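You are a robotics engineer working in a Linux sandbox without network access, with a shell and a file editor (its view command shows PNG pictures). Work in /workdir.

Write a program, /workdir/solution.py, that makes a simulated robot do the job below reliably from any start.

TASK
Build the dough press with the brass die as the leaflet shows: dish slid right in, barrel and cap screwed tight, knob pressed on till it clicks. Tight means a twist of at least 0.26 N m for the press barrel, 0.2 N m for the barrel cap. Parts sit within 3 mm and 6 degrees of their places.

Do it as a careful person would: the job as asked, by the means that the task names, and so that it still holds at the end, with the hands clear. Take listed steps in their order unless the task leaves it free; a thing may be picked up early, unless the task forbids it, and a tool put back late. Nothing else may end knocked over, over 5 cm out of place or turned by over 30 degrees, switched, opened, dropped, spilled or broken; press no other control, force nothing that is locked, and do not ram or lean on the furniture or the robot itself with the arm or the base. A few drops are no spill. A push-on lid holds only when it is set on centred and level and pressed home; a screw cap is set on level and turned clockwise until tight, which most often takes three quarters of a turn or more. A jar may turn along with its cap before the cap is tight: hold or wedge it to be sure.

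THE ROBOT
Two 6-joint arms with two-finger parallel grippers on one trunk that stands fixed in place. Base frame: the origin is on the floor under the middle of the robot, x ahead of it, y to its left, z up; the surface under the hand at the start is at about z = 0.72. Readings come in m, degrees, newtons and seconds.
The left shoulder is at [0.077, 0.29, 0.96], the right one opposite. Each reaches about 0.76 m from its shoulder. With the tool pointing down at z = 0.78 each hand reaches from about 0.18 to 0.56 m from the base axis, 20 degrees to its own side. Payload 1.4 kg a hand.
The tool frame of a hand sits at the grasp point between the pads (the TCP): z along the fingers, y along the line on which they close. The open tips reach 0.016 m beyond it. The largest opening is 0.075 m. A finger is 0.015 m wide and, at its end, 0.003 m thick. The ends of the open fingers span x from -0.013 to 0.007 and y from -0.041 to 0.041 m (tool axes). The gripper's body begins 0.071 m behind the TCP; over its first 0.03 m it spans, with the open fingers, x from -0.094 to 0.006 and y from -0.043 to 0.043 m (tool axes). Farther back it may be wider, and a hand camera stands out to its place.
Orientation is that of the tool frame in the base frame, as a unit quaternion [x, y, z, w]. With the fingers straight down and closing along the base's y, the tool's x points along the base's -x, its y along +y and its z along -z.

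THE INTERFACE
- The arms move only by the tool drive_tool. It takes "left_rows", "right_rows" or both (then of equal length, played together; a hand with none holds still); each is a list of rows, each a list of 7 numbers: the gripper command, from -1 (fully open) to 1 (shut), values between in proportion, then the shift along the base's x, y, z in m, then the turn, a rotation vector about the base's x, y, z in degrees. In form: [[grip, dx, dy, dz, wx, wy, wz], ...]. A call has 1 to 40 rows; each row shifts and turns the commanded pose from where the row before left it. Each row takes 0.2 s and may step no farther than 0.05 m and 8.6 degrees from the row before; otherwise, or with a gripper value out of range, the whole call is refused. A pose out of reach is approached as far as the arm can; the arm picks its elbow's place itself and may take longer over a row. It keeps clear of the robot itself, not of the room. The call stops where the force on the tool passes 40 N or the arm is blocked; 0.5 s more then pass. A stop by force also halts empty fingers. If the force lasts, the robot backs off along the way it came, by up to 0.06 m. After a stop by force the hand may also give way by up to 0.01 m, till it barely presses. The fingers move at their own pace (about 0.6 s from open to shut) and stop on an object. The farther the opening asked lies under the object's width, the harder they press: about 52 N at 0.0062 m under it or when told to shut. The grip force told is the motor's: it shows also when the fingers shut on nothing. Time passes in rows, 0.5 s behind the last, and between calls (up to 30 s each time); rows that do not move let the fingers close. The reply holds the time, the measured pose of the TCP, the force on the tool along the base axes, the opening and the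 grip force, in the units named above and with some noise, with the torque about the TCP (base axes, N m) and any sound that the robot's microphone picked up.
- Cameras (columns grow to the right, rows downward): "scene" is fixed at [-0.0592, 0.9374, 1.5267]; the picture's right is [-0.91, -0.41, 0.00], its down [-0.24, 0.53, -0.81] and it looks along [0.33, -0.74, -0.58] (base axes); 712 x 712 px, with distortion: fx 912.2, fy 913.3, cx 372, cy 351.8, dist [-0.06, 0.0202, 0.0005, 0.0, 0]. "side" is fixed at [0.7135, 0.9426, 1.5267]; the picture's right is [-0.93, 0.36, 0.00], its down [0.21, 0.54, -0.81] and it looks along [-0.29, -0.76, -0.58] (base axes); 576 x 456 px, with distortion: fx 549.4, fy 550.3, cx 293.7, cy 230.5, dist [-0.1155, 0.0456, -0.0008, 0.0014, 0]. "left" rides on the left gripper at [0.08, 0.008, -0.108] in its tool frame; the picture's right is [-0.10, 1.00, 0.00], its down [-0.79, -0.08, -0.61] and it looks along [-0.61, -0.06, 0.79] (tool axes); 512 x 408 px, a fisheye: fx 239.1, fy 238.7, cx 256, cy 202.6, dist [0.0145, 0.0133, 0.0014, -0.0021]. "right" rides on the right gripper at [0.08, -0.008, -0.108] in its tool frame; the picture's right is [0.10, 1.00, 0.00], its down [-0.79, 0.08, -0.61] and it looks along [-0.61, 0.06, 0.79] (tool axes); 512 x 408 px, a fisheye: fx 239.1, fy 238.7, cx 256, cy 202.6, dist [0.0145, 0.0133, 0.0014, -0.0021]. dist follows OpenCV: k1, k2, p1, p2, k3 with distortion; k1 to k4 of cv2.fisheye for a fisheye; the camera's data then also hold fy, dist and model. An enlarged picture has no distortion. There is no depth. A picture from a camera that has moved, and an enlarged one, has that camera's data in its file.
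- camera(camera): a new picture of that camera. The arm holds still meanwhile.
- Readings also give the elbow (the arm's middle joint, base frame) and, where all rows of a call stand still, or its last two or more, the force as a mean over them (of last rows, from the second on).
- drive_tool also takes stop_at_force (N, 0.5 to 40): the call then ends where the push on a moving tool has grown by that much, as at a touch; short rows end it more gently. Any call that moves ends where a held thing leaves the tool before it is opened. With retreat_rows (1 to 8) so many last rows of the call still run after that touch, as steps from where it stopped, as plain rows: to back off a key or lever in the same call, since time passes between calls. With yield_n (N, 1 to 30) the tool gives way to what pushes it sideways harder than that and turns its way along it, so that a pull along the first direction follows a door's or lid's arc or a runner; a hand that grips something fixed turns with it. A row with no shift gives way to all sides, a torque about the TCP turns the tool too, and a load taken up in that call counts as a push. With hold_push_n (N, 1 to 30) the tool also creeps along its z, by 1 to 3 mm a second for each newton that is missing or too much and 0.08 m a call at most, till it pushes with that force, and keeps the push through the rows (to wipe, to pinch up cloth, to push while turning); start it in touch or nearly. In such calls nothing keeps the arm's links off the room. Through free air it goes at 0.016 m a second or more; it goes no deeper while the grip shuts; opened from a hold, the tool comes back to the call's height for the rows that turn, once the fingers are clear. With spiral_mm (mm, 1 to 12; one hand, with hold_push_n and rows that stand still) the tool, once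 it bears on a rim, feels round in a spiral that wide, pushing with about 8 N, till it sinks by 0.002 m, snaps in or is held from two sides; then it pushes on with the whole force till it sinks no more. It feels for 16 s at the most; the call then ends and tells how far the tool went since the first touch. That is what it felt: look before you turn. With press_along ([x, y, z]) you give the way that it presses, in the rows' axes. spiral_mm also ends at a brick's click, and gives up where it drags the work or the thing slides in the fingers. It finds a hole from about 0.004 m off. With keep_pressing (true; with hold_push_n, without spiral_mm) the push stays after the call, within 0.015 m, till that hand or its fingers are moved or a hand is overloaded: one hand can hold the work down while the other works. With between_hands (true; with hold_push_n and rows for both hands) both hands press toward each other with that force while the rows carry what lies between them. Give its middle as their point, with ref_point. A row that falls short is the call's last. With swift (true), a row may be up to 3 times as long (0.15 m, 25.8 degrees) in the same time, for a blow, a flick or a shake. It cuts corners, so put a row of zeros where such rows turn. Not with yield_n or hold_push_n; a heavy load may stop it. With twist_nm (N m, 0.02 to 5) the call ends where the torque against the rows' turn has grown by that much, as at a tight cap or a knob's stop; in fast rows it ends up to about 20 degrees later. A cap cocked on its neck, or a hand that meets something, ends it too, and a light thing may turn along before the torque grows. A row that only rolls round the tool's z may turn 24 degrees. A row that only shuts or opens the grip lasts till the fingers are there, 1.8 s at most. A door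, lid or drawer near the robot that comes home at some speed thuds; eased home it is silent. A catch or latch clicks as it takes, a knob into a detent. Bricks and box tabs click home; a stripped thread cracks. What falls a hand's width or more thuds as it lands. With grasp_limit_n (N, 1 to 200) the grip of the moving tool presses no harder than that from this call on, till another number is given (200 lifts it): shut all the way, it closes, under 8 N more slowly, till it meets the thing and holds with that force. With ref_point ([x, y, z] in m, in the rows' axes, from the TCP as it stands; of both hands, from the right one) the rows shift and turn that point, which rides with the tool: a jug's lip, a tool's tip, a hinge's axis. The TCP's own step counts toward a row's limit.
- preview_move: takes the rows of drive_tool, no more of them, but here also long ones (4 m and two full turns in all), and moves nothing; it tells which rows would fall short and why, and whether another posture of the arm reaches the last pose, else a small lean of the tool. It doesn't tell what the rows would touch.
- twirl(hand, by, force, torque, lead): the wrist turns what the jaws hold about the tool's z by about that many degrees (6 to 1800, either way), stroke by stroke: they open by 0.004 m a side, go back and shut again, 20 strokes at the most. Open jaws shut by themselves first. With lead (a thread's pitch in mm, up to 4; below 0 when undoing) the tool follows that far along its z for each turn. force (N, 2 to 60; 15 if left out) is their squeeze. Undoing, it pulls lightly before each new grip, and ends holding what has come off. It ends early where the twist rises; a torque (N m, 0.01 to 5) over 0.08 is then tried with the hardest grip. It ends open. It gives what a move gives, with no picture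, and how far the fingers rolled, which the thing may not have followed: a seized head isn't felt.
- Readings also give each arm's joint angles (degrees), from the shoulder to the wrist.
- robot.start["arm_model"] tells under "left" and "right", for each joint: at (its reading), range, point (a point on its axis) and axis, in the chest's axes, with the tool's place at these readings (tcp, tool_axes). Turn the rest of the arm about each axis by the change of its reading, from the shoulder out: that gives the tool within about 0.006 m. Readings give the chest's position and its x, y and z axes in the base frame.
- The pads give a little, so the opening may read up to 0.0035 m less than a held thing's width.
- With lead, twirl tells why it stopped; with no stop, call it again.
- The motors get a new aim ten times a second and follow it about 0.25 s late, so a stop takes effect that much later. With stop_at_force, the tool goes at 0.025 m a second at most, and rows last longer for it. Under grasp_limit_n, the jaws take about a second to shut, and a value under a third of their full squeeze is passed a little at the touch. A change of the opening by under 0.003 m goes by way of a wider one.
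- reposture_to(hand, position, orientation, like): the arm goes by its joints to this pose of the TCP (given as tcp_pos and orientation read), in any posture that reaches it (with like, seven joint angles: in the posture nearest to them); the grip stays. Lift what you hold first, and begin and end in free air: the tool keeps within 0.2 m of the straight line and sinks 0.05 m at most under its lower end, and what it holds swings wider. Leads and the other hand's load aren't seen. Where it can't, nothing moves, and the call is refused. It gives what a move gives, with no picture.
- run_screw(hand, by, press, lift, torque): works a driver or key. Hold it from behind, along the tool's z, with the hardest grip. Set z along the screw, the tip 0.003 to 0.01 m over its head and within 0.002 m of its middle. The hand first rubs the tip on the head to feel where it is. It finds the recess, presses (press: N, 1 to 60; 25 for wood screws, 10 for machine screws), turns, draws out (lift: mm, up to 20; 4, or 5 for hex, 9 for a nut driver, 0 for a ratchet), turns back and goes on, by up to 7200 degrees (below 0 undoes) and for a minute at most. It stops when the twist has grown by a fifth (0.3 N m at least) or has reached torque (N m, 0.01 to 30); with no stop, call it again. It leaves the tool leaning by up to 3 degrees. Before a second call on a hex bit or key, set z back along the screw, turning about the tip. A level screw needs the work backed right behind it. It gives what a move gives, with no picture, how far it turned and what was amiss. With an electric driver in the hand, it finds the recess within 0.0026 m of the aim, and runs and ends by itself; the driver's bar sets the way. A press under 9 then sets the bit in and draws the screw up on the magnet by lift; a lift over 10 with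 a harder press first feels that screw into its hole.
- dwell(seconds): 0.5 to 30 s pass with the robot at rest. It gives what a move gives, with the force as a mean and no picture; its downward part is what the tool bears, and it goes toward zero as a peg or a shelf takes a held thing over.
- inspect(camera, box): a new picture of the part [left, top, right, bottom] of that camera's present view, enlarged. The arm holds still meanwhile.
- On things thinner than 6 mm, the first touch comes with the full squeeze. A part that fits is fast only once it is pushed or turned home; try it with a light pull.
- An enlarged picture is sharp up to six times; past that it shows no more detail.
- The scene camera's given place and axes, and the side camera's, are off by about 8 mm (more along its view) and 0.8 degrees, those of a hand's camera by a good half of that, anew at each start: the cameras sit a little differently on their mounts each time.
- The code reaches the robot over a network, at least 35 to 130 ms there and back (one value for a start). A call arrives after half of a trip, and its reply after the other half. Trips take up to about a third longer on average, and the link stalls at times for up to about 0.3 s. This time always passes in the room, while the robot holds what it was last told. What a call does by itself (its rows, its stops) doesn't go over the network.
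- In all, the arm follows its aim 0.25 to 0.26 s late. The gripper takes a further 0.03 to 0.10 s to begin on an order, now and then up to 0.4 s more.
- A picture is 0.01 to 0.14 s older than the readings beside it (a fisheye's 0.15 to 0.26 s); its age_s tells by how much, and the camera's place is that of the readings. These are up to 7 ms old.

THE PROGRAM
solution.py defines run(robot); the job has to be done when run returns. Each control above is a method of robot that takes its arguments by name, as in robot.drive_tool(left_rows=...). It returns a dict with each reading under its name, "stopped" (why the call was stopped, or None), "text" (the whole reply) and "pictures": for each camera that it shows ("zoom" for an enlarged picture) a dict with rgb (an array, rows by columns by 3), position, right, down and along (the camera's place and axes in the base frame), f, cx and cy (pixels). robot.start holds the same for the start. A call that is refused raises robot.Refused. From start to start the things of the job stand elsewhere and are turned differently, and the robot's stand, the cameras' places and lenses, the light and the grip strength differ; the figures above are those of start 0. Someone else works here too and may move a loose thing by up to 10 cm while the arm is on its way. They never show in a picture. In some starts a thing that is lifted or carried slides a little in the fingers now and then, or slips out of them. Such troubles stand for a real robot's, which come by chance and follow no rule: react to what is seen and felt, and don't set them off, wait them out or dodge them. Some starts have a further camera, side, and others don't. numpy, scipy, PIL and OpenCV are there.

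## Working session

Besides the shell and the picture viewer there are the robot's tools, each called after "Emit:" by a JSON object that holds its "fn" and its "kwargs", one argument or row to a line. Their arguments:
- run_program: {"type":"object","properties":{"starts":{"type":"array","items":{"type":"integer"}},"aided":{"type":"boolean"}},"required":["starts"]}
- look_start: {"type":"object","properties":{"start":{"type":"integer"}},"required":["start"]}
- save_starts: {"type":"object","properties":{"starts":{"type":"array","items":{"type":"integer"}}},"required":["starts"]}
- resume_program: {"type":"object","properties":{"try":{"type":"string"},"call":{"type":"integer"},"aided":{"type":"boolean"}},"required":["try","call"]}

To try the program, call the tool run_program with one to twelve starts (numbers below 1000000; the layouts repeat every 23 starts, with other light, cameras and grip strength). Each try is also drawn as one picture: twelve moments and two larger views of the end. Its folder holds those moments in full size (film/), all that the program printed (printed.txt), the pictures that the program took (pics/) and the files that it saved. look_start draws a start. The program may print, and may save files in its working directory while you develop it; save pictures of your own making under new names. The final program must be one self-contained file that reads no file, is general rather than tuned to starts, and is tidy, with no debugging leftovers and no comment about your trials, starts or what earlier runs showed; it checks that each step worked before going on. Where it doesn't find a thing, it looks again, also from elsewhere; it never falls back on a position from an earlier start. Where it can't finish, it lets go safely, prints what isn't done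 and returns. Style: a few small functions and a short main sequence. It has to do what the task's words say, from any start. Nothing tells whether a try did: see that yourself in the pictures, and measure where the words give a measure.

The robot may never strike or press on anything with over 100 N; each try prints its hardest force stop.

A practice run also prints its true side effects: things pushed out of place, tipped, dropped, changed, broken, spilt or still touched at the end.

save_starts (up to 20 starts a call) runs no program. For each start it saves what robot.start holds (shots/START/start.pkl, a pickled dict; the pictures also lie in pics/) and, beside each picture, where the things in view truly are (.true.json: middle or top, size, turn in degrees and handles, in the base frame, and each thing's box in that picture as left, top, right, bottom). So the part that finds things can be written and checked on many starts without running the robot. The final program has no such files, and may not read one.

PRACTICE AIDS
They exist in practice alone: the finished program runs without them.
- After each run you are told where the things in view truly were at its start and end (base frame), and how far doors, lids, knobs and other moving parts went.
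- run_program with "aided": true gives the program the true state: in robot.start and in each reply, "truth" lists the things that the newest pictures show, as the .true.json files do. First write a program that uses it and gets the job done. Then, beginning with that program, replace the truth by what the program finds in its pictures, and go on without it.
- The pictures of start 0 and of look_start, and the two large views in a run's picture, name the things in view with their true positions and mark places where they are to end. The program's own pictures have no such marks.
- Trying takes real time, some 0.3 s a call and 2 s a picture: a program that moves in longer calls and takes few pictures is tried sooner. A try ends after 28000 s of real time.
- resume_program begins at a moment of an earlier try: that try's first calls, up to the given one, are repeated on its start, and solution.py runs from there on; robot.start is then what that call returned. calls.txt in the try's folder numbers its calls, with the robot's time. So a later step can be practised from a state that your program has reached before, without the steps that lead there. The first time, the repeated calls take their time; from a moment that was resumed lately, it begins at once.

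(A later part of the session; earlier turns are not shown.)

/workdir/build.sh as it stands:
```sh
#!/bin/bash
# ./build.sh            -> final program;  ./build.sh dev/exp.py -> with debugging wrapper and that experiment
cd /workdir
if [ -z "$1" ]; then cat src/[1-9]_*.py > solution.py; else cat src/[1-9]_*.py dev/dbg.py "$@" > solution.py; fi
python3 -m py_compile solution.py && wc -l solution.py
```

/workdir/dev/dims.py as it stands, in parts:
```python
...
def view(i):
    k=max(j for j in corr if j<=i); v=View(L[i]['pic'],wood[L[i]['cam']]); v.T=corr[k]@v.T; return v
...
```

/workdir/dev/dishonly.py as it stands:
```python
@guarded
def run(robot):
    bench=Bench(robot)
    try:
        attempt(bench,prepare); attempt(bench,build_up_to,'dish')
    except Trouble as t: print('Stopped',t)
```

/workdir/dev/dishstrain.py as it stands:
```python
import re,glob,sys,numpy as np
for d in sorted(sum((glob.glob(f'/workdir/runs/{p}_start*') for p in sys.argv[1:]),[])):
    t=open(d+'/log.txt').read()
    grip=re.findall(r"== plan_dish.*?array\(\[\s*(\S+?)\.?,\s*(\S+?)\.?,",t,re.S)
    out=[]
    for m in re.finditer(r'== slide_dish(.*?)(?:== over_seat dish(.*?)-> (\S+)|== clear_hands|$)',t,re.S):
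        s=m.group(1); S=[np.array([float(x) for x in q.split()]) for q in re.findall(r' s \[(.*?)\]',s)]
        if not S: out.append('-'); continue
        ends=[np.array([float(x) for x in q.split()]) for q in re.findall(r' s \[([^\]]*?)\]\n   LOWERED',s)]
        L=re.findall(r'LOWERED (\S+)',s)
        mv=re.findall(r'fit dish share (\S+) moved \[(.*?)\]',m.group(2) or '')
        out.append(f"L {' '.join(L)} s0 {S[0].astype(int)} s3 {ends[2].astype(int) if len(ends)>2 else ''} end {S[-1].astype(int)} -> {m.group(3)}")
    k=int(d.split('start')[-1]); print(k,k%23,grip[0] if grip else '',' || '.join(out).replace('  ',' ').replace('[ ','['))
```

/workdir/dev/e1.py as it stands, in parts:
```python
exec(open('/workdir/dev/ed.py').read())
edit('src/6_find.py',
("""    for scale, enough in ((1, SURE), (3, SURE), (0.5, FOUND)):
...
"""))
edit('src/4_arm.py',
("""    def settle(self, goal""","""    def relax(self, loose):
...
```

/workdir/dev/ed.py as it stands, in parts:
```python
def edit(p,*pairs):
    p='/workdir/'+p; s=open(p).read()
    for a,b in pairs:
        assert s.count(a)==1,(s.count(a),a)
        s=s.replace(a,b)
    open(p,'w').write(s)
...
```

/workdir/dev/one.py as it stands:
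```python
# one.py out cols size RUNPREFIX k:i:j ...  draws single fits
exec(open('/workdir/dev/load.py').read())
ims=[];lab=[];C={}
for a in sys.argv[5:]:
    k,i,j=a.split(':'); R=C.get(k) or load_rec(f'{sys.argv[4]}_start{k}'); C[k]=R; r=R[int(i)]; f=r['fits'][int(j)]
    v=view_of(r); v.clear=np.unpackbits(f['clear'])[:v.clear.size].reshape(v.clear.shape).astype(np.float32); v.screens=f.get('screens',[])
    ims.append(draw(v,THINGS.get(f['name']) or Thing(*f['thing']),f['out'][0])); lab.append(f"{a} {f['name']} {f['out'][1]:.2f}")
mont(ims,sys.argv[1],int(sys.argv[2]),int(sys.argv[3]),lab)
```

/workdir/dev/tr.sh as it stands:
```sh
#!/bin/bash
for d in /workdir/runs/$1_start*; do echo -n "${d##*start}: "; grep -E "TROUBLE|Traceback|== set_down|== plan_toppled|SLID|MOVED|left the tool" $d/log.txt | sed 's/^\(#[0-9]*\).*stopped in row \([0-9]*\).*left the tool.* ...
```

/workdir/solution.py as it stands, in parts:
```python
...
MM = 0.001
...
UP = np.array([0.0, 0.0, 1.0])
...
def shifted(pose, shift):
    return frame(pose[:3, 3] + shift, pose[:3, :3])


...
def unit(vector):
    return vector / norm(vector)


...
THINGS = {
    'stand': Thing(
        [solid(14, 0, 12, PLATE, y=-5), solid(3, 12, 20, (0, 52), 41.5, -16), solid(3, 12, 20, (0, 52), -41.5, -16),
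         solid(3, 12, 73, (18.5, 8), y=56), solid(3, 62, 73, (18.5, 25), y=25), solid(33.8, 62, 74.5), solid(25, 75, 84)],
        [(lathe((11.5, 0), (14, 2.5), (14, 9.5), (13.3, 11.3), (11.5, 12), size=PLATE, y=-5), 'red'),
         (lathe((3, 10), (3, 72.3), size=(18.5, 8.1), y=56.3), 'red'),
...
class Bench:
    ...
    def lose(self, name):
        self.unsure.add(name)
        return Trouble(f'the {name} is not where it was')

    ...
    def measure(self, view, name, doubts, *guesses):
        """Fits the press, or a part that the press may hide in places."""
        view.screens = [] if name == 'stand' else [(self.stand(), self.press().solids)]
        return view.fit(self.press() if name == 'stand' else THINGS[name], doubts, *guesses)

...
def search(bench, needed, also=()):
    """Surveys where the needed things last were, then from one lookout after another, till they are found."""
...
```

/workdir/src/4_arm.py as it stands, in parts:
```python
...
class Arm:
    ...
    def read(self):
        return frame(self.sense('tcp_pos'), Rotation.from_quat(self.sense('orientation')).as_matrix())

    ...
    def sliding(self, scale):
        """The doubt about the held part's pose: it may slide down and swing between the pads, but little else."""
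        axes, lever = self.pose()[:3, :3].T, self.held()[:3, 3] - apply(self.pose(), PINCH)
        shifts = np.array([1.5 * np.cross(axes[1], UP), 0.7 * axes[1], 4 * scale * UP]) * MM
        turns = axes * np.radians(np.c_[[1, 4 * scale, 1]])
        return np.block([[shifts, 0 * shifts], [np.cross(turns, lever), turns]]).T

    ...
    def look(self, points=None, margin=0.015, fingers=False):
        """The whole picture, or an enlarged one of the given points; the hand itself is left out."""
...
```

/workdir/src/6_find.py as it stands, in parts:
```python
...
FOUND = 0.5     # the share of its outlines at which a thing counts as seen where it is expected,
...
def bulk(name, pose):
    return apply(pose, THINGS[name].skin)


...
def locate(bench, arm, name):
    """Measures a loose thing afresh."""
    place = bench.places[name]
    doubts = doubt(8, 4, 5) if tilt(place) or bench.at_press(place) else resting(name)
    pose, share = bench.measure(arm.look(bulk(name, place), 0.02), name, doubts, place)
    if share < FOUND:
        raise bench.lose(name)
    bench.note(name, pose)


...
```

```bash
cd /workdir; cat > dev/e2.py <<'E'
exec(open('/workdir/dev/ed.py').read())
edit('src/6_find.py',
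("""    pose, share = bench.measure(arm.look(bulk(name, place), 0.02), name, doubts, place)
    if share < FOUND:
        raise bench.lose(name)
""","""    view = arm.look(bulk(name, place), 0.02)
    pose, share = bench.measure(view, name, doubts, place)
    if share < FOUND:
        raise bench.lose(name)
    sight = unit((pose - view.pose)[:3, 3])
    if name == 'dish' and sight[2] > -0.5:      # seen nearly edge on, it shows its distance poorly
        pose = shifted(pose, sight * ((place - pose)[:3, 3] @ sight))
"""))
edit('src/4_arm.py',
("""        shifts = np.array([1.5 * np.cross(axes[1], UP), 0.7 * axes[1], 4 * scale * UP]) * MM
""","""        slide = min(4 * scale, THINGS[self.load].top - THINGS[self.load].tip)
        shifts = np.array([1.5 * np.cross(axes[1], UP), 0.7 * axes[1], slide * UP]) * MM
"""))
E
python3 dev/e2.py && diff -r src src_032; ./build.sh dev/dishonly.py; grep -c "relax" solution.py
```

```text
diff -r src/4_arm.py src_032/4_arm.py
98,99c98
<         slide = min(4 * scale, THINGS[self.load].top - THINGS[self.load].tip)
<         shifts = np.array([1.5 * np.cross(axes[1], UP), 0.7 * axes[1], slide * UP]) * MM
---
>         shifts = np.array([1.5 * np.cross(axes[1], UP), 0.7 * axes[1], 4 * scale * UP]) * MM
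138,141d136
< 
<     def relax(self, loose):
<         """Takes the strain back to about what it was while the hand touched nothing."""
<         self.shift(-beyond(self.strain - loose, 0.005))
diff -r src/6_find.py src_032/6_find.py
40,41c40
<     view = arm.look(bulk(name, place), 0.02)
<     pose, share = bench.measure(view, name, doubts, place)
---
>     pose, share = bench.measure(arm.look(bulk(name, place), 0.02), name, doubts, place)
44,46d42
<     sight = unit((pose - view.pose)[:3, 3])
<     if name == 'dish' and sight[2] > -0.5:      # seen nearly edge on, it shows its distance poorly
<         pose = shifted(pose, sight * ((place - pose)[:3, 3] @ sight))
162,164c158,159
<     doubts = doubt(4, 5, 3, 3 if name == 'dish' else 0.1)
<     for scale, yaw, enough in ((1, 0, SURE), (3, 0, SURE), (3, -15, SURE), (3, 15, SURE), (0.5, 0, FOUND)):
<         pose, share = bench.measure(view, name, scale * doubts, guess @ frame(rotation=spin(yaw)))
---
>     for scale, enough in ((1, SURE), (3, SURE), (0.5, FOUND)):
>         pose, share = bench.measure(view, name, scale * doubt(4, 5, 3, 3 if name == 'dish' else 0.1), guess)
diff -r src/7_steps.py src_032/7_steps.py
17,18d16
<         if name == 'dish' and bench.at_press(planned):      # the fingertips have to stay over the rails
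<             goal[2, 3] += np.clip((bench.home(name) @ grasp - goal)[2, 3], 0, 3 * MM)
103d100
<         loose = arm.strain
112,115c109,111
<     for push in (1, 1, NEAR), (2, -1, 5), (1, 1, 5):    # the stop can lift its near end, so that is pressed down again
<         arm.relax(loose)
<         feel_home(*push)
<     arm.relax(loose)
---
>     feel_home(1, 1, NEAR)
>     feel_home(2, -1, 5)     # pushing against the stop can lift its near end
>     feel_home(1, 1, 5)
1624 solution.py
3
```

Emit:
{"fn": "run_program", "kwargs": {
  "starts": [224,17,86,231,1,47,215,214],
  "aided": true
}}

```text
start 224: the program ran to its end; ended at 194 s after 142 calls; force stops 0; side effects: none; picture: runs/034_start224/film.png
truly, at the start (base frame, m): press stand middle [0.376, -0.011, 0.762], turned 103.0 degrees; catch dish middle [0.339, -0.331, 0.729], turned -162.0 degrees; stick die middle [0.281, 0.127, 0.726], turned -177.0 degrees; press gasket middle [0.323, 0.219, 0.734], turned -92.0 degrees; press plunger middle [0.38, -0.179, 0.787], turned 80.0 degrees; press barrel middle [0.387, 0.119, 0.774], turned -84.0 degrees; barrel cap middle [0.299, -0.2, 0.728], turned -166.0 degrees; palm knob middle [0.414, 0.248, 0.732], turned -9.0 degrees; gasket rest middle [0.323, 0.219, 0.726], turned -92.0 degrees; noodle die middle [0.29, 0.295, 0.726], turned -90.0 degrees; leaflet middle [0.597, -0.051, 0.853], turned -87.0 degrees; egg middle [0.657, -0.153, 1.076], turned 17.0 degrees; side plate middle [0.665, -0.15, 1.06], turned 90.0 degrees; trivet middle [0.68, 0.22, 1.059], turned 90.0 degrees; blue tray left inner wall middle [0.37, -0.438, 0.721], turned to 0.0 degrees (shut 90.0, open 0.0); blue tray left wall top middle [0.37, -0.465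, 0.721], turned to 0.0 degrees (shut 90.0, open 0.0)
truly, at the end (base frame, m): press stand middle [0.376, -0.011, 0.762], turned 103.0 degrees; catch dish middle [0.389, -0.007, 0.741], turned -78.0 degrees; stick die middle [0.281, 0.127, 0.726], turned -177.0 degrees; press gasket middle [0.323, 0.219, 0.734], turned -92.0 degrees; press plunger middle [0.38, -0.179, 0.787], turned 80.0 degrees; press barrel middle [0.387, 0.119, 0.774], turned -84.0 degrees; barrel cap middle [0.299, -0.2, 0.728], turned -166.0 degrees; palm knob middle [0.414, 0.248, 0.732], turned -9.0 degrees; leaflet middle [0.597, -0.051, 0.853], turned -87.0 degrees; noodle die middle [0.29, 0.295, 0.726], turned -90.0 degrees; gasket rest middle [0.323, 0.219, 0.726], turned -92.0 degrees; side plate middle [0.665, -0.15, 1.06], turned 90.0 degrees; egg middle [0.657, -0.153, 1.076], turned 17.0 degrees; blue tray left inner wall middle [0.37, -0.438, 0.721], turned to 0.0 degrees (shut 90.0, open 0.0); blue tray left wall top middle [0.37, -0.465, 0.721], turned to 0.0 degrees (shut 90.0, open 0.0); trivet middle [0.68, 0.22, 1.059], turned 90.0 degrees
truly, parts that move: blue tray left inner wall turns from 90 (shut) to 0 (open) degrees: 0 at the start, 0 to 0 on the way, 0 at the end; blue tray left wall top turns from 90 (shut) to 0 (open) degrees: 0 at the start, 0 to 0 on the way, 0 at the end; blue tray left front ear turns from 90 (shut) to 0 (open) degrees: 0 at the start, 0 to 0 on the way, 0 at the end; blue tray left outer wall turns from 90 (shut) to 0 (open) degrees: 0 at the start, 0 to 0 on the way, 0 at the end; blue tray left back ear turns from 90 (shut) to 0 (open) degrees: 0 at the start, 0 to 0 on the way, 0 at the end; blue tray front wall turns from 90 (shut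) to 0 (open) degrees: 0 at the start, 0 to 0 on the way, 0 at the end

start 17: the program ran to its end; ended at 310 s after 230 calls; force stops 0; side effects: none; picture: runs/034_start17/film.png
truly, at the start (base frame, m): press stand middle [0.376, -0.011, 0.762], turned 103.0 degrees; catch dish middle [0.339, -0.331, 0.729], turned -162.0 degrees; stick die middle [0.281, 0.127, 0.726], turned -177.0 degrees; press gasket middle [0.323, 0.219, 0.734], turned -92.0 degrees; press plunger middle [0.38, -0.179, 0.787], turned 80.0 degrees; press barrel middle [0.387, 0.119, 0.774], turned -84.0 degrees; barrel cap middle [0.299, -0.2, 0.728], turned -166.0 degrees; palm knob middle [0.414, 0.248, 0.732], turned -9.0 degrees; gasket rest middle [0.323, 0.219, 0.726], turned -92.0 degrees; egg middle [0.657, -0.153, 1.076], turned 17.0 degrees; noodle die middle [0.29, 0.295, 0.726], turned -90.0 degrees; side plate middle [0.665, -0.15, 1.06], turned 90.0 degrees; blue tray left inner wall middle [0.37, -0.438, 0.721], turned to 0.0 degrees (shut 90.0, open 0.0); blue tray left wall top middle [0.37, -0.465, 0.721], turned to 0.0 degrees (shut 90.0, open 0.0); leaflet middle [0.597, -0.051, 0.853], turned -87.0 degrees; blue tray left front ear middle [0.281, -0.491, 0.721], turned to 0.0 degrees (shut 90.0, open 0.0)
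truly, at the end (base frame, m): press stand middle [0.376, -0.011, 0.762], turned 103.0 degrees; catch dish middle [0.39, -0.008, 0.741], turned -78.0 degrees; stick die middle [0.281, 0.127, 0.726], turned -177.0 degrees; press gasket middle [0.323, 0.219, 0.734], turned -92.0 degrees; press plunger middle [0.38, -0.179, 0.787], turned 80.0 degrees; press barrel middle [0.387, 0.119, 0.774], turned -84.0 degrees; barrel cap middle [0.299, -0.2, 0.728], turned -166.0 degrees; palm knob middle [0.414, 0.248, 0.732], turned -9.0 degrees; leaflet middle [0.597, -0.051, 0.853], turned -87.0 degrees; noodle die middle [0.29, 0.295, 0.726], turned -90.0 degrees; gasket rest middle [0.323, 0.219, 0.726], turned -92.0 degrees; side plate middle [0.665, -0.15, 1.06], turned 90.0 degrees; egg middle [0.657, -0.153, 1.076], turned 17.0 degrees; blue tray left inner wall middle [0.37, -0.438, 0.721], turned to 0.0 degrees (shut 90.0, open 0.0); blue tray left wall top middle [0.37, -0.465, 0.721], turned to 0.0 degrees (shut 90.0, open 0.0); trivet middle [0.68, 0.22, 1.059], turned 90.0 degrees
truly, parts that move: blue tray left inner wall turns from 90 (shut) to 0 (open) degrees: 0 at the start, 0 to 0 on the way, 0 at the end; blue tray left wall top turns from 90 (shut) to 0 (open) degrees: 0 at the start, 0 to 0 on the way, 0 at the end; blue tray left front ear turns from 90 (shut) to 0 (open) degrees: 0 at the start, 0 to 0 on the way, 0 at the end; blue tray left outer wall turns from 90 (shut) to 0 (open) degrees: 0 at the start, 0 to 0 on the way, 0 at the end; blue tray left back ear turns from 90 (shut) to 0 (open) degrees: 0 at the start, 0 to 0 on the way, 0 at the end; blue tray front wall turns from 90 (shut) to 0 (open) degrees: 0 at the start, 0 to 0 on the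 way, 0 at the end

start 86: the program ran to its end; ended at 212 s after 154 calls; force stops 0; side effects: none; picture: runs/034_start86/film.png
truly, at the start (base frame, m): press stand middle [0.376, -0.011, 0.762], turned 103.0 degrees; catch dish middle [0.339, -0.331, 0.729], turned -162.0 degrees; stick die middle [0.281, 0.127, 0.726], turned -177.0 degrees; press gasket middle [0.323, 0.219, 0.734], turned -92.0 degrees; press plunger middle [0.38, -0.179, 0.787], turned 80.0 degrees; press barrel middle [0.387, 0.119, 0.774], turned -84.0 degrees; barrel cap middle [0.299, -0.2, 0.728], turned -166.0 degrees; palm knob middle [0.414, 0.248, 0.732], turned -9.0 degrees; gasket rest middle [0.323, 0.219, 0.726], turned -92.0 degrees; noodle die middle [0.29, 0.295, 0.726], turned -90.0 degrees; leaflet middle [0.597, -0.051, 0.853], turned -87.0 degrees; egg middle [0.657, -0.153, 1.076], turned 17.0 degrees; side plate middle [0.665, -0.15, 1.06], turned 90.0 degrees; blue tray left inner wall middle [0.37, -0.438, 0.721], turned to 0.0 degrees (shut 90.0, open 0.0); blue tray left wall top middle [0.37, -0.465, 0.721], turned to 0.0 degrees (shut 90.0, open 0.0); blue tray left front ear middle [0.281, -0.491, 0.721], turned to 0.0 degrees (shut 90.0, open 0.0)
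truly, at the end (base frame, m): press stand middle [0.376, -0.011, 0.762], turned 103.0 degrees; catch dish middle [0.39, -0.007, 0.741], turned -77.0 degrees; stick die middle [0.281, 0.127, 0.726], turned -177.0 degrees; press gasket middle [0.323, 0.219, 0.734], turned -92.0 degrees; press plunger middle [0.38, -0.179, 0.787], turned 80.0 degrees; press barrel middle [0.387, 0.119, 0.774], turned -84.0 degrees; barrel cap middle [0.299, -0.2, 0.728], turned -166.0 degrees; palm knob middle [0.414, 0.248, 0.732], turned -9.0 degrees; leaflet middle [0.597, -0.051, 0.853], turned -87.0 degrees; noodle die middle [0.29, 0.295, 0.726], turned -90.0 degrees; gasket rest middle [0.323, 0.219, 0.726], turned -92.0 degrees; side plate middle [0.665, -0.15, 1.06], turned 90.0 degrees; egg middle [0.657, -0.153, 1.076], turned 17.0 degrees; blue tray left inner wall middle [0.37, -0.438, 0.721], turned to 0.0 degrees (shut 90.0, open 0.0); blue tray left wall top middle [0.37, -0.465, 0.721], turned to 0.0 degrees (shut 90.0, open 0.0); trivet middle [0.68, 0.22, 1.059], turned 90.0 degrees
truly, parts that move: blue tray left inner wall turns from 90 (shut) to 0 (open) degrees: 0 at the start, 0 to 0 on the way, 0 at the end; blue tray left wall top turns from 90 (shut) to 0 (open) degrees: 0 at the start, 0 to 0 on the way, 0 at the end; blue tray left front ear turns from 90 (shut) to 0 (open) degrees: 0 at the start, 0 to 0 on the way, 0 at the end; blue tray left outer wall turns from 90 (shut) to 0 (open) degrees: 0 at the start, 0 to 0 on the way, 0 at the end; blue tray left back ear turns from 90 (shut) to 0 (open) degrees: 0 at the start, 0 to 0 on the way, 0 at the end; blue tray front wall turns from 90 (shut) to 0 (open) degrees: 0 at the start, 0 to 0 on the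 way, 0 at the end

start 231: the program ran to its end; ended at 233 s after 148 calls; force stops 0; side effects: none; picture: runs/034_start231/film.png
truly, at the start (base frame, m): press stand middle [0.489, 0.026, 0.762], turned 85.0 degrees; catch dish middle [0.495, -0.3, 0.729], turned -77.0 degrees; stick die middle [0.432, 0.138, 0.726], turned -20.0 degrees; press gasket middle [0.508, 0.229, 0.734], turned -96.0 degrees; press plunger middle [0.42, -0.09, 0.787], turned -95.0 degrees; press barrel middle [0.527, 0.142, 0.774], turned -97.0 degrees; barrel cap middle [0.445, -0.176, 0.728], turned -77.0 degrees; palm knob middle [0.687, 0.228, 0.732], turned 150.0 degrees; noodle die middle [0.44, 0.295, 0.726], turned -90.0 degrees; blue tray left inner wall middle [0.52, -0.438, 0.721], turned to 0.0 degrees (shut 90.0, open 0.0); blue tray left front ear middle [0.431, -0.491, 0.721], turned to 0.0 degrees (shut 90.0, open 0.0); blue tray left wall top middle [0.52, -0.465, 0.721], turned to 0.0 degrees (shut 90.0, open 0.0); blue tray left outer wall middle [0.52, -0.493, 0.721], turned to 0.0 degrees (shut 90.0, open 0.0); gasket rest middle [0.508, 0.229, 0.726], turned -96.0 degrees; leaflet middle [0.755, -0.087, 0.853], turned -78.0 degrees
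truly, at the end (base frame, m): press stand middle [0.489, 0.026, 0.762], turned 85.0 degrees; catch dish middle [0.503, 0.024, 0.741], turned 85.0 degrees; stick die middle [0.432, 0.138, 0.726], turned -20.0 degrees; press gasket middle [0.508, 0.229, 0.734], turned -96.0 degrees; press plunger middle [0.42, -0.09, 0.787], turned -95.0 degrees; press barrel middle [0.527, 0.142, 0.774], turned -97.0 degrees; barrel cap middle [0.445, -0.176, 0.728], turned -77.0 degrees; palm knob middle [0.687, 0.228, 0.732], turned 150.0 degrees; leaflet middle [0.755, -0.087, 0.853], turned -78.0 degrees; gasket rest middle [0.508, 0.229, 0.726], turned -96.0 degrees; noodle die middle [0.44, 0.295, 0.726], turned -90.0 degrees; side plate middle [0.815, -0.15, 1.06], turned 90.0 degrees; egg middle [0.807, -0.153, 1.076], turned 17.0 degrees; blue tray left inner wall middle [0.52, -0.438, 0.721], turned to 0.0 degrees (shut 90.0, open 0.0); trivet middle [0.83, 0.22, 1.059], turned 90.0 degrees
truly, parts that move: blue tray left inner wall turns from 90 (shut) to 0 (open) degrees: 0 at the start, 0 to 0 on the way, 0 at the end; blue tray left front ear turns from 90 (shut) to 0 (open) degrees: 0 at the start, 0 to 0 on the way, 0 at the end; blue tray left wall top turns from 90 (shut) to 0 (open) degrees: 0 at the start, 0 to 0 on the way, 0 at the end; blue tray left outer wall turns from 90 (shut) to 0 (open) degrees: 0 at the start, 0 to 0 on the way, 0 at the end; blue tray front wall turns from 90 (shut) to 0 (open) degrees: 0 at the start, 0 to 0 on the way, 0 at the end; blue tray left back ear turns from 90 (shut) to 0 (open) degrees: 0 at the start, 0 to 0 on the way, 0 at the end

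start 1: the program ran to its end; ended at 352 s after 248 calls; force stops 0; side effects: none; picture: runs/034_start1/film.png
truly, at the start (base frame, m): press stand middle [0.489, 0.026, 0.762], turned 85.0 degrees; catch dish middle [0.495, -0.3, 0.729], turned -77.0 degrees; stick die middle [0.432, 0.138, 0.726], turned -20.0 degrees; press gasket middle [0.508, 0.229, 0.734], turned -96.0 degrees; press plunger middle [0.42, -0.09, 0.787], turned -95.0 degrees; press barrel middle [0.527, 0.142, 0.774], turned -97.0 degrees; barrel cap middle [0.445, -0.176, 0.728], turned -77.0 degrees; palm knob middle [0.687, 0.228, 0.732], turned 150.0 degrees; noodle die middle [0.44, 0.295, 0.726], turned -90.0 degrees; blue tray left inner wall middle [0.52, -0.438, 0.721], turned to 0.0 degrees (shut 90.0, open 0.0); blue tray left front ear middle [0.431, -0.491, 0.721], turned to 0.0 degrees (shut 90.0, open 0.0); blue tray left wall top middle [0.52, -0.465, 0.721], turned to 0.0 degrees (shut 90.0, open 0.0); gasket rest middle [0.508, 0.229, 0.726], turned -96.0 degrees; blue tray left outer wall middle [0.52, -0.493, 0.721], turned to 0.0 degrees (shut 90.0, open 0.0); leaflet middle [0.755, -0.087, 0.853], turned -78.0 degrees
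truly, at the end (base frame, m): press stand middle [0.489, 0.026, 0.762], turned 85.0 degrees; catch dish middle [0.503, 0.024, 0.741], turned 84.0 degrees; stick die middle [0.432, 0.138, 0.726], turned -20.0 degrees; press gasket middle [0.508, 0.229, 0.734], turned -96.0 degrees; press plunger middle [0.42, -0.09, 0.787], turned -95.0 degrees; press barrel middle [0.527, 0.142, 0.774], turned -97.0 degrees; barrel cap middle [0.445, -0.176, 0.728], turned -77.0 degrees; palm knob middle [0.687, 0.228, 0.732], turned 150.0 degrees; leaflet middle [0.755, -0.087, 0.853], turned -78.0 degrees; gasket rest middle [0.508, 0.229, 0.726], turned -96.0 degrees; noodle die middle [0.44, 0.295, 0.726], turned -90.0 degrees; side plate middle [0.815, -0.15, 1.06], turned 90.0 degrees; egg middle [0.807, -0.153, 1.076], turned 17.0 degrees; blue tray left inner wall middle [0.52, -0.438, 0.721], turned to 0.0 degrees (shut 90.0, open 0.0); blue tray left wall top middle [0.52, -0.465, 0.721], turned to 0.0 degrees (shut 90.0, open 0.0)
truly, parts that move: blue tray left inner wall turns from 90 (shut) to 0 (open) degrees: 0 at the start, 0 to 0 on the way, 0 at the end; blue tray left front ear turns from 90 (shut) to 0 (open) degrees: 0 at the start, 0 to 0 on the way, 0 at the end; blue tray left wall top turns from 90 (shut) to 0 (open) degrees: 0 at the start, 0 to 0 on the way, 0 at the end; blue tray left outer wall turns from 90 (shut) to 0 (open) degrees: 0 at the start, 0 to 0 on the way, 0 at the end; blue tray front wall turns from 90 (shut) to 0 (open) degrees: 0 at the start, 0 to 0 on the way, 0 at the end; blue tray left back ear turns from 90 (shut) to 0 (open) degrees: 0 at the start, 0 to 0 on the way, 0 at the end

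start 47: the program ran to its end; ended at 208 s after 140 calls; force stops 0; side effects: none; picture: runs/034_start47/film.png
truly, at the start (base frame, m): press stand middle [0.489, 0.026, 0.762], turned 85.0 degrees; catch dish middle [0.495, -0.3, 0.729], turned -77.0 degrees; stick die middle [0.432, 0.138, 0.726], turned -20.0 degrees; press gasket middle [0.508, 0.229, 0.734], turned -96.0 degrees; press plunger middle [0.42, -0.09, 0.787], turned -95.0 degrees; press barrel middle [0.527, 0.142, 0.774], turned -97.0 degrees; barrel cap middle [0.445, -0.176, 0.728], turned -77.0 degrees; palm knob middle [0.687, 0.228, 0.732], turned 150.0 degrees; noodle die middle [0.44, 0.295, 0.726], turned -90.0 degrees; blue tray left inner wall middle [0.52, -0.438, 0.721], turned to 0.0 degrees (shut 90.0, open 0.0); gasket rest middle [0.508, 0.229, 0.726], turned -96.0 degrees
truly, at the end (base frame, m): press stand middle [0.489, 0.026, 0.762], turned 85.0 degrees; catch dish middle [0.503, 0.024, 0.741], turned 84.0 degrees; stick die middle [0.432, 0.138, 0.726], turned -20.0 degrees; press gasket middle [0.508, 0.229, 0.734], turned -96.0 degrees; press plunger middle [0.42, -0.09, 0.787], turned -95.0 degrees; press barrel middle [0.527, 0.142, 0.774], turned -97.0 degrees; barrel cap middle [0.445, -0.176, 0.728], turned -77.0 degrees; palm knob middle [0.687, 0.228, 0.732], turned 150.0 degrees; leaflet middle [0.755, -0.087, 0.853], turned -78.0 degrees; gasket rest middle [0.508, 0.229, 0.726], turned -96.0 degrees; noodle die middle [0.44, 0.295, 0.726], turned -90.0 degrees; side plate middle [0.815, -0.15, 1.06], turned 90.0 degrees; egg middle [0.807, -0.153, 1.076], turned 17.0 degrees; blue tray left inner wall middle [0.52, -0.438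, 0.721], turned to 0.0 degrees (shut 90.0, open 0.0); trivet middle [0.83, 0.22, 1.059], turned 90.0 degrees
truly, parts that move: blue tray left inner wall turns from 90 (shut) to 0 (open) degrees: 0 at the start, 0 to 0 on the way, 0 at the end; blue tray left front ear turns from 90 (shut) to 0 (open) degrees: 0 at the start, 0 to 0 on the way, 0 at the end; blue tray left wall top turns from 90 (shut) to 0 (open) degrees: 0 at the start, 0 to 0 on the way, 0 at the end; blue tray left outer wall turns from 90 (shut) to 0 (open) degrees: 0 at the start, 0 to 0 on the way, 0 at the end; blue tray front wall turns from 90 (shut) to 0 (open) degrees: 0 at the start, 0 to 0 on the way, 0 at the end; blue tray left back ear turns from 90 (shut) to 0 (open) degrees: 0 at the start, 0 to 0 on the way, 0 at the end

start 215: the program ran to its end; ended at 171 s after 125 calls; force stops 0; side effects: none; picture: runs/034_start215/film.png
truly, at the start (base frame, m): press stand middle [0.486, 0.084, 0.762], turned -89.0 degrees; catch dish middle [0.479, -0.241, 0.729], turned -127.0 degrees; stick die middle [0.443, 0.239, 0.726], turned -174.0 degrees; press gasket middle [0.429, 0.308, 0.734], turned -100.0 degrees; press plunger middle [0.515, -0.053, 0.787], turned 18.0 degrees; press barrel middle [0.521, 0.233, 0.774], turned 54.0 degrees; barrel cap middle [0.427, -0.071, 0.728], turned -91.0 degrees; palm knob middle [0.619, 0.305, 0.732], turned 61.0 degrees; gasket rest middle [0.429, 0.308, 0.726], turned -100.0 degrees; noodle die middle [0.44, 0.395, 0.726], turned -90.0 degrees; blue tray left inner wall middle [0.52, -0.338, 0.721], turned to 0.0 degrees (shut 90.0, open 0.0); blue tray left front ear middle [0.431, -0.391, 0.721],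 turned to 0.0 degrees (shut 90.0, open 0.0); blue tray left wall top middle [0.52, -0.365, 0.721], turned to 0.0 degrees (shut 90.0, open 0.0); blue tray left outer wall middle [0.52, -0.392, 0.721], turned to 0.0 degrees (shut 90.0, open 0.0)
truly, at the end (base frame, m): press stand middle [0.486, 0.084, 0.762], turned -89.0 degrees; catch dish middle [0.473, 0.084, 0.741], turned -89.0 degrees; stick die middle [0.443, 0.239, 0.726], turned -174.0 degrees; press gasket middle [0.429, 0.308, 0.734], turned -100.0 degrees; press plunger middle [0.515, -0.053, 0.787], turned 18.0 degrees; press barrel middle [0.521, 0.233, 0.774], turned 54.0 degrees; barrel cap middle [0.427, -0.071, 0.728], turned -91.0 degrees; palm knob middle [0.619, 0.305, 0.732], turned 61.0 degrees; gasket rest middle [0.429, 0.308, 0.726], turned -100.0 degrees; noodle die middle [0.44, 0.395, 0.726], turned -90.0 degrees; leaflet middle [0.744, 0.02, 0.853], turned -91.0 degrees; blue tray left inner wall middle [0.52, -0.338, 0.721], turned to 0.0 degrees (shut 90.0, open 0.0)
truly, parts that move: blue tray left inner wall turns from 90 (shut) to 0 (open) degrees: 0 at the start, 0 to 0 on the way, 0 at the end; blue tray left front ear turns from 90 (shut) to 0 (open) degrees: 0 at the start, 0 to 0 on the way, 0 at the end; blue tray left wall top turns from 90 (shut) to 0 (open) degrees: 0 at the start, 0 to 0 on the way, 0 at the end; blue tray left outer wall turns from 90 (shut) to 0 (open) degrees: 0 at the start, 0 to 0 on the way, 0 at the end; blue tray front wall turns from 90 (shut) to 0 (open) degrees: 0 at the start, 0 to 0 on the way, 0 at the end; blue tray right front ear turns from 90 (shut) to 0 (open) degrees: 0 at the start, 0 to 0 on the way, 0 at the end; blue tray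 left back ear turns from 90 (shut) to 0 (open) degrees: 0 at the start, 0 to 0 on the way, 0 at the end

start 214: the program ran to its end; ended at 190 s after 130 calls; force stops 0; side effects: none; picture: runs/034_start214/film.png
truly, at the start (base frame, m): press stand middle [0.46, -0.03, 0.762], turned -90.0 degrees; catch dish middle [0.453, -0.332, 0.729], turned -18.0 degrees; stick die middle [0.382, 0.084, 0.726], turned -154.0 degrees; press gasket middle [0.417, 0.167, 0.734], turned -94.0 degrees; press plunger middle [0.477, -0.175, 0.787], turned 45.0 degrees; press barrel middle [0.458, 0.089, 0.774], turned 102.0 degrees; barrel cap middle [0.374, -0.175, 0.728], turned 31.0 degrees; palm knob middle [0.564, 0.195, 0.732], turned 109.0 degrees; gasket rest middle [0.417, 0.167, 0.726], turned -94.0 degrees; noodle die middle [0.39, 0.245, 0.726], turned -90.0 degrees; blue tray left inner wall middle [0.47, -0.488, 0.721], turned to 0.0 degrees (shut 90.0, open 0.0); blue tray left front ear middle [0.381, -0.541, 0.721], turned to 0.0 degrees (shut 90.0, open 0.0); blue tray left wall top middle [0.47, -0.515, 0.721], turned to 0.0 degrees (shut 90.0, open 0.0); blue tray left outer wall middle [0.47, -0.543, 0.721], turned to 0.0 degrees (shut 90.0, open 0.0); blue tray left back ear middle [0.559, -0.541, 0.721], turned to 0.0 degrees (shut 90.0, open 0.0); leaflet middle [0.727, -0.093, 0.853], turned -104.0 degrees
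truly, at the end (base frame, m): press stand middle [0.46, -0.03, 0.762], turned -90.0 degrees; catch dish middle [0.447, -0.029, 0.741], turned 90.0 degrees; stick die middle [0.382, 0.084, 0.726], turned -154.0 degrees; press gasket middle [0.417, 0.167, 0.734], turned -94.0 degrees; press plunger middle [0.477, -0.175, 0.787], turned 45.0 degrees; press barrel middle [0.458, 0.089, 0.774], turned 102.0 degrees; barrel cap middle [0.374, -0.175, 0.728], turned 31.0 degrees; palm knob middle [0.564, 0.195, 0.732], turned 109.0 degrees; gasket rest middle [0.417, 0.167, 0.726], turned -94.0 degrees; noodle die middle [0.39, 0.245, 0.726], turned -90.0 degrees; leaflet middle [0.727, -0.093, 0.853], turned -104.0 degrees
truly, parts that move: blue tray left inner wall turns from 90 (shut) to 0 (open) degrees: 0 at the start, 0 to 0 on the way, 0 at the end; blue tray left front ear turns from 90 (shut) to 0 (open) degrees: 0 at the start, 0 to 0 on the way, 0 at the end; blue tray left wall top turns from 90 (shut) to 0 (open) degrees: 0 at the start, 0 to 0 on the way, 0 at the end; blue tray left outer wall turns from 90 (shut) to 0 (open) degrees: 0 at the start, 0 to 0 on the way, 0 at the end; blue tray left back ear turns from 90 (shut) to 0 (open) degrees: 0 at the start, 0 to 0 on the way, 0 at the end; blue tray front wall turns from 90 (shut) to 0 (open) degrees: 0 at the start, 0 to 0 on the way, 0 at the end
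```

```bash
cd /workdir; python3 dev/dishstrain.py 034; echo; ./dev/tr.sh 034 700
```

```text
1 1 ('-25', '-61') L 6.3 1.4 -1.0 12.7 10.1 5.1 1.8 0.5 s0 [3 3 8] s3 [-4 -13 -24] end [-3 2 -1] -> inf || L 5.2 -5.6 -1.9 -1.7 -1.1 -1.7 s0 [2 3 6] s3 [-3 -15 -20] end [-8 1 2] -> 0.6
17 17 ('-36', '-28') L 3.5 -4.3 -1.7 2.3 5.1 -4.0 2.0 s0 [3 6 3] s3 [-7 -12 -15] end [-12  0 -6] -> 5.1 || L 3.9 -3.9 -0.4 0.7 1.5 0.8 s0 [3 4 4] s3 [-1 -8 -10] end [-5 -1 -1] -> -1.4
214 7 ('-12', '-61') L 8.1 -0.4 3.1 -1.6 0.9 -1.6 s0 [4 1 2] s3 [-4 2 -6] end [12 3 -3] -> 1.5
215 8 ('20', '-61') L 9.2 -2.9 2.6 -2.3 2.8 -3.4 s0 [6 5 8] s3 [-1 -11 -11] end [18 5 3] -> 0.0
224 17 ('-36', '-28') L 2.6 -4.0 -2.6 -1.6 -5.0 -1.7 s0 [1 1 1] s3 [-4 -13 -13] end [-14 -4 -7] -> -0.4
231 1 ('-25', '-61') L 6.9 -7.1 1.5 -1.1 0.7 -1.3 s0 [0 3 6] s3 [-5 -9 -10] end [-6 3 2] -> 0.6
47 1 ('-25', '-61') L 5.6 -8.3 0.1 1.2 5.9 -0.6 1.1 s0 [1 3 5] s3 [-3 -16 -14] end [-5 2 0] -> 0.7
86 17 ('-36', '-28') L 0.8 -2.4 -3.4 1.1 -5.1 0.3 s0 [0 1 0] s3 [-6 -16 -13] end [-16 -2 -5] -> 0.5

1: T:dish does not lie in its place;SLID dish [5 -0 6 1 -0 -1.];

17: T:dish does not lie in its place;SLID dish [-3 2 -1 0 -2 0.];

214: 
215: 
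224: SLID dish [0 -0 6 -1 -7 0.];

231: MOVED dish [0.495,-0.3,0.729] -77.0 @ 49 -> [0.568,-0.336,0.729] -72.0 tilt 0 @ 50;T:dish gone;

47: SLID dish [3 1 -4 -0 -1 -1.];

86: 
```

```bash
cd /workdir; cp -r src src_034; ./build.sh; python3 - <<'E'
import ast,re
s=open('/workdir/solution.py').read()
t=ast.parse(s)
names=[n.name for n in ast.walk(t) if isinstance(n,(ast.FunctionDef,ast.ClassDef))]
names+=[x.id for n in t.body if isinstance(n,ast.Assign) for tg in n.targets for x in ast.walk(tg) if isinstance(x,ast.Name)]
names+=[a.asname or a.name for n in t.body if isinstance(n,(ast.Import,ast.ImportFrom)) for a in n.names]
print('used once:',[n for n in set(names) if len(re.findall(r'\b'+re.escape(n)+r'\b',s))<2])
print('long lines:',[(i+1,len(l)) for i,l in enumerate(s.split('\n')) if len(l)>125])
print('prints/opens:',[l.strip() for l in s.split('\n') if re.search(r'\b(print|open|pickle|truth|log)\(',l) and 'np.log' not in l])
print('comments on trials:',[l.strip() for l in s.split('\n') if re.search(r'(#|""").*\b(start \d|layout|trial run|run \d|seen in|debug)',l)])
print('longest functions:',sorted(((n.end_lineno-n.lineno+1,n.name) for n in ast.walk(t) if isinstance(n,ast.FunctionDef)),reverse=True)[:6])
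E
grep -n "over_seat dish" -A3 runs/034_start17/log.txt runs/034_start1/log.txt | cut -c1-170
```

```text
1496 solution.py
used once: []
long lines: []
prints/opens: ['print(f\'Stopped: {trouble}. Not fitted: {", ".join(PARTS[len(bench.built):]) or "none"}.\')']
comments on trials: []
longest functions: [(34, 'slide_dish'), (27, 'plan_dish'), (26, 'calibrate'), (23, 'refine'), (22, 'put_on'), (21, 'solve_errors')]
runs/034_start17/log.txt:255:== over_seat dish
runs/034_start17/log.txt-256-   pic 37 fit dish share 0.76 moved [ 1.1 -2.3  4.7  0.7  2.3 -1.2] at [395.8  -9.1 737.9] err [-0.  -2.1  4.7]
runs/034_start17/log.txt-257-   pic 37 fit press share 0.72 moved [ 0.  -0.7  0.1 -0.4  0.1 -1. ] at [376.9 -11.8 733.3] 
runs/034_start17/log.txt-258-   -> 5.1
--
runs/034_start17/log.txt:263:== over_seat dish
runs/034_start17/log.txt-264-   pic 38 fit dish share 0.75 moved [ 2.   0.2  4.2 -0.4  0.  -0.2] at [396.8  -7.7 737.5] err [1.  0.1 4.2]
runs/034_start17/log.txt-265-   pic 38 fit press share 0.68 moved [-0.1  0.9  0.5  1.3 -0.2 -0.1] at [376.9 -10.9 733.8] 
runs/034_start17/log.txt-266-   -> 4.9
--
runs/034_start17/log.txt:405:== over_seat dish
runs/034_start17/log.txt-406-   pic 43 fit dish share 0.82 moved [ 2.9  0.3 -2.8  3.3 -0.4 -0.8] at [397.4  -7.2 730.3] err [ 1.9  0.2 -2.8]
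runs/034_start17/log.txt-407-   pic 43 fit press share 0.71 moved [ 1.2 -0.1 -0.3 -1.2 -0.5  0.2] at [377.7 -11.5 732.9] 
runs/034_start17/log.txt-408-   -> -1.4
--
runs/034_start1/log.txt:259:== over_seat dish
runs/034_start1/log.txt-260-   pic 35 fit dish share 0.71 moved [ 3.1  0.5  4.   4.1  1.1 -1.9] at [507.4  28.4 735.6] err [ 0.4 -1.   4. ]
runs/034_start1/log.txt-261-   pic 35 fit press share 0.83 moved [ 1.3 -3.1  1.   0.1  0.2  0.1] at [487.3  26.8 732.6] 
runs/034_start1/log.txt-262-   -> inf
--
runs/034_start1/log.txt:268:== over_seat dish
runs/034_start1/log.txt-269-   pic 36 fit dish share 0.31 moved [-0.  -0.6 -1.1  0.8  1.6 -0.8] at [505.5  24.2 731.5] err [-2.8 -2.2 -1.1]
runs/034_start1/log.txt-270-   pic 36 fit dish share 0.52 moved [ 1.7  3.5 -5.6 11.9 -1.3 -0.2] at [507.1  28.4 727. ] err [-1.1  2.  -5.6]
runs/034_start1/log.txt-271-   pic 36 fit dish share 0.82 moved [ 4.2 -3.5  2.7  4.3 -0.5 11.3] at [509.6  21.3 735.3] err [ 1.4 -5.1  2.7]
--
runs/034_start1/log.txt:426:== over_seat dish
runs/034_start1/log.txt-427-   pic 42 fit dish share 0.83 moved [-0.9  0.9 -0.2 -1.3  0.5 -0.6] at [505.   26.2 732.1] err [-1.7  1.3 -0.2]
runs/034_start1/log.txt-428-   pic 42 fit press share 0.77 moved [-0.6 -0.9 -0.  -0.3  0.2  0.2] at [487.1  26.5 732.2] 
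runs/034_start1/log.txt-429-   -> 0.6
```

```bash
cd /workdir; grep -n "TRUE dish\|MOVED" runs/034_start17/log.txt runs/034_start1/log.txt | cut -c1-170; python3 dev/one.py v/a.png 4 380 034 17:37:0 17:38:0 17:43:0 1:35:0
```

```text
runs/034_start17/log.txt:252:   TRUE dish [0.39, -0.008, 0.749] yaw -77.0 tilt 5 [0.735, 0.762] @ 145 {}
runs/034_start17/log.txt:402:   TRUE dish [0.39, -0.007, 0.744] yaw -78.0 tilt 3 [0.732, 0.757] @ 227 {}
runs/034_start1/log.txt:256:   TRUE dish [0.505, 0.027, 0.756] yaw 81.0 tilt 1 [0.745, 0.766] @ 152 {}
runs/034_start1/log.txt:423:   TRUE dish [0.503, 0.024, 0.741] yaw 84.0 tilt 0 [0.732, 0.75] @ 245 {}
```

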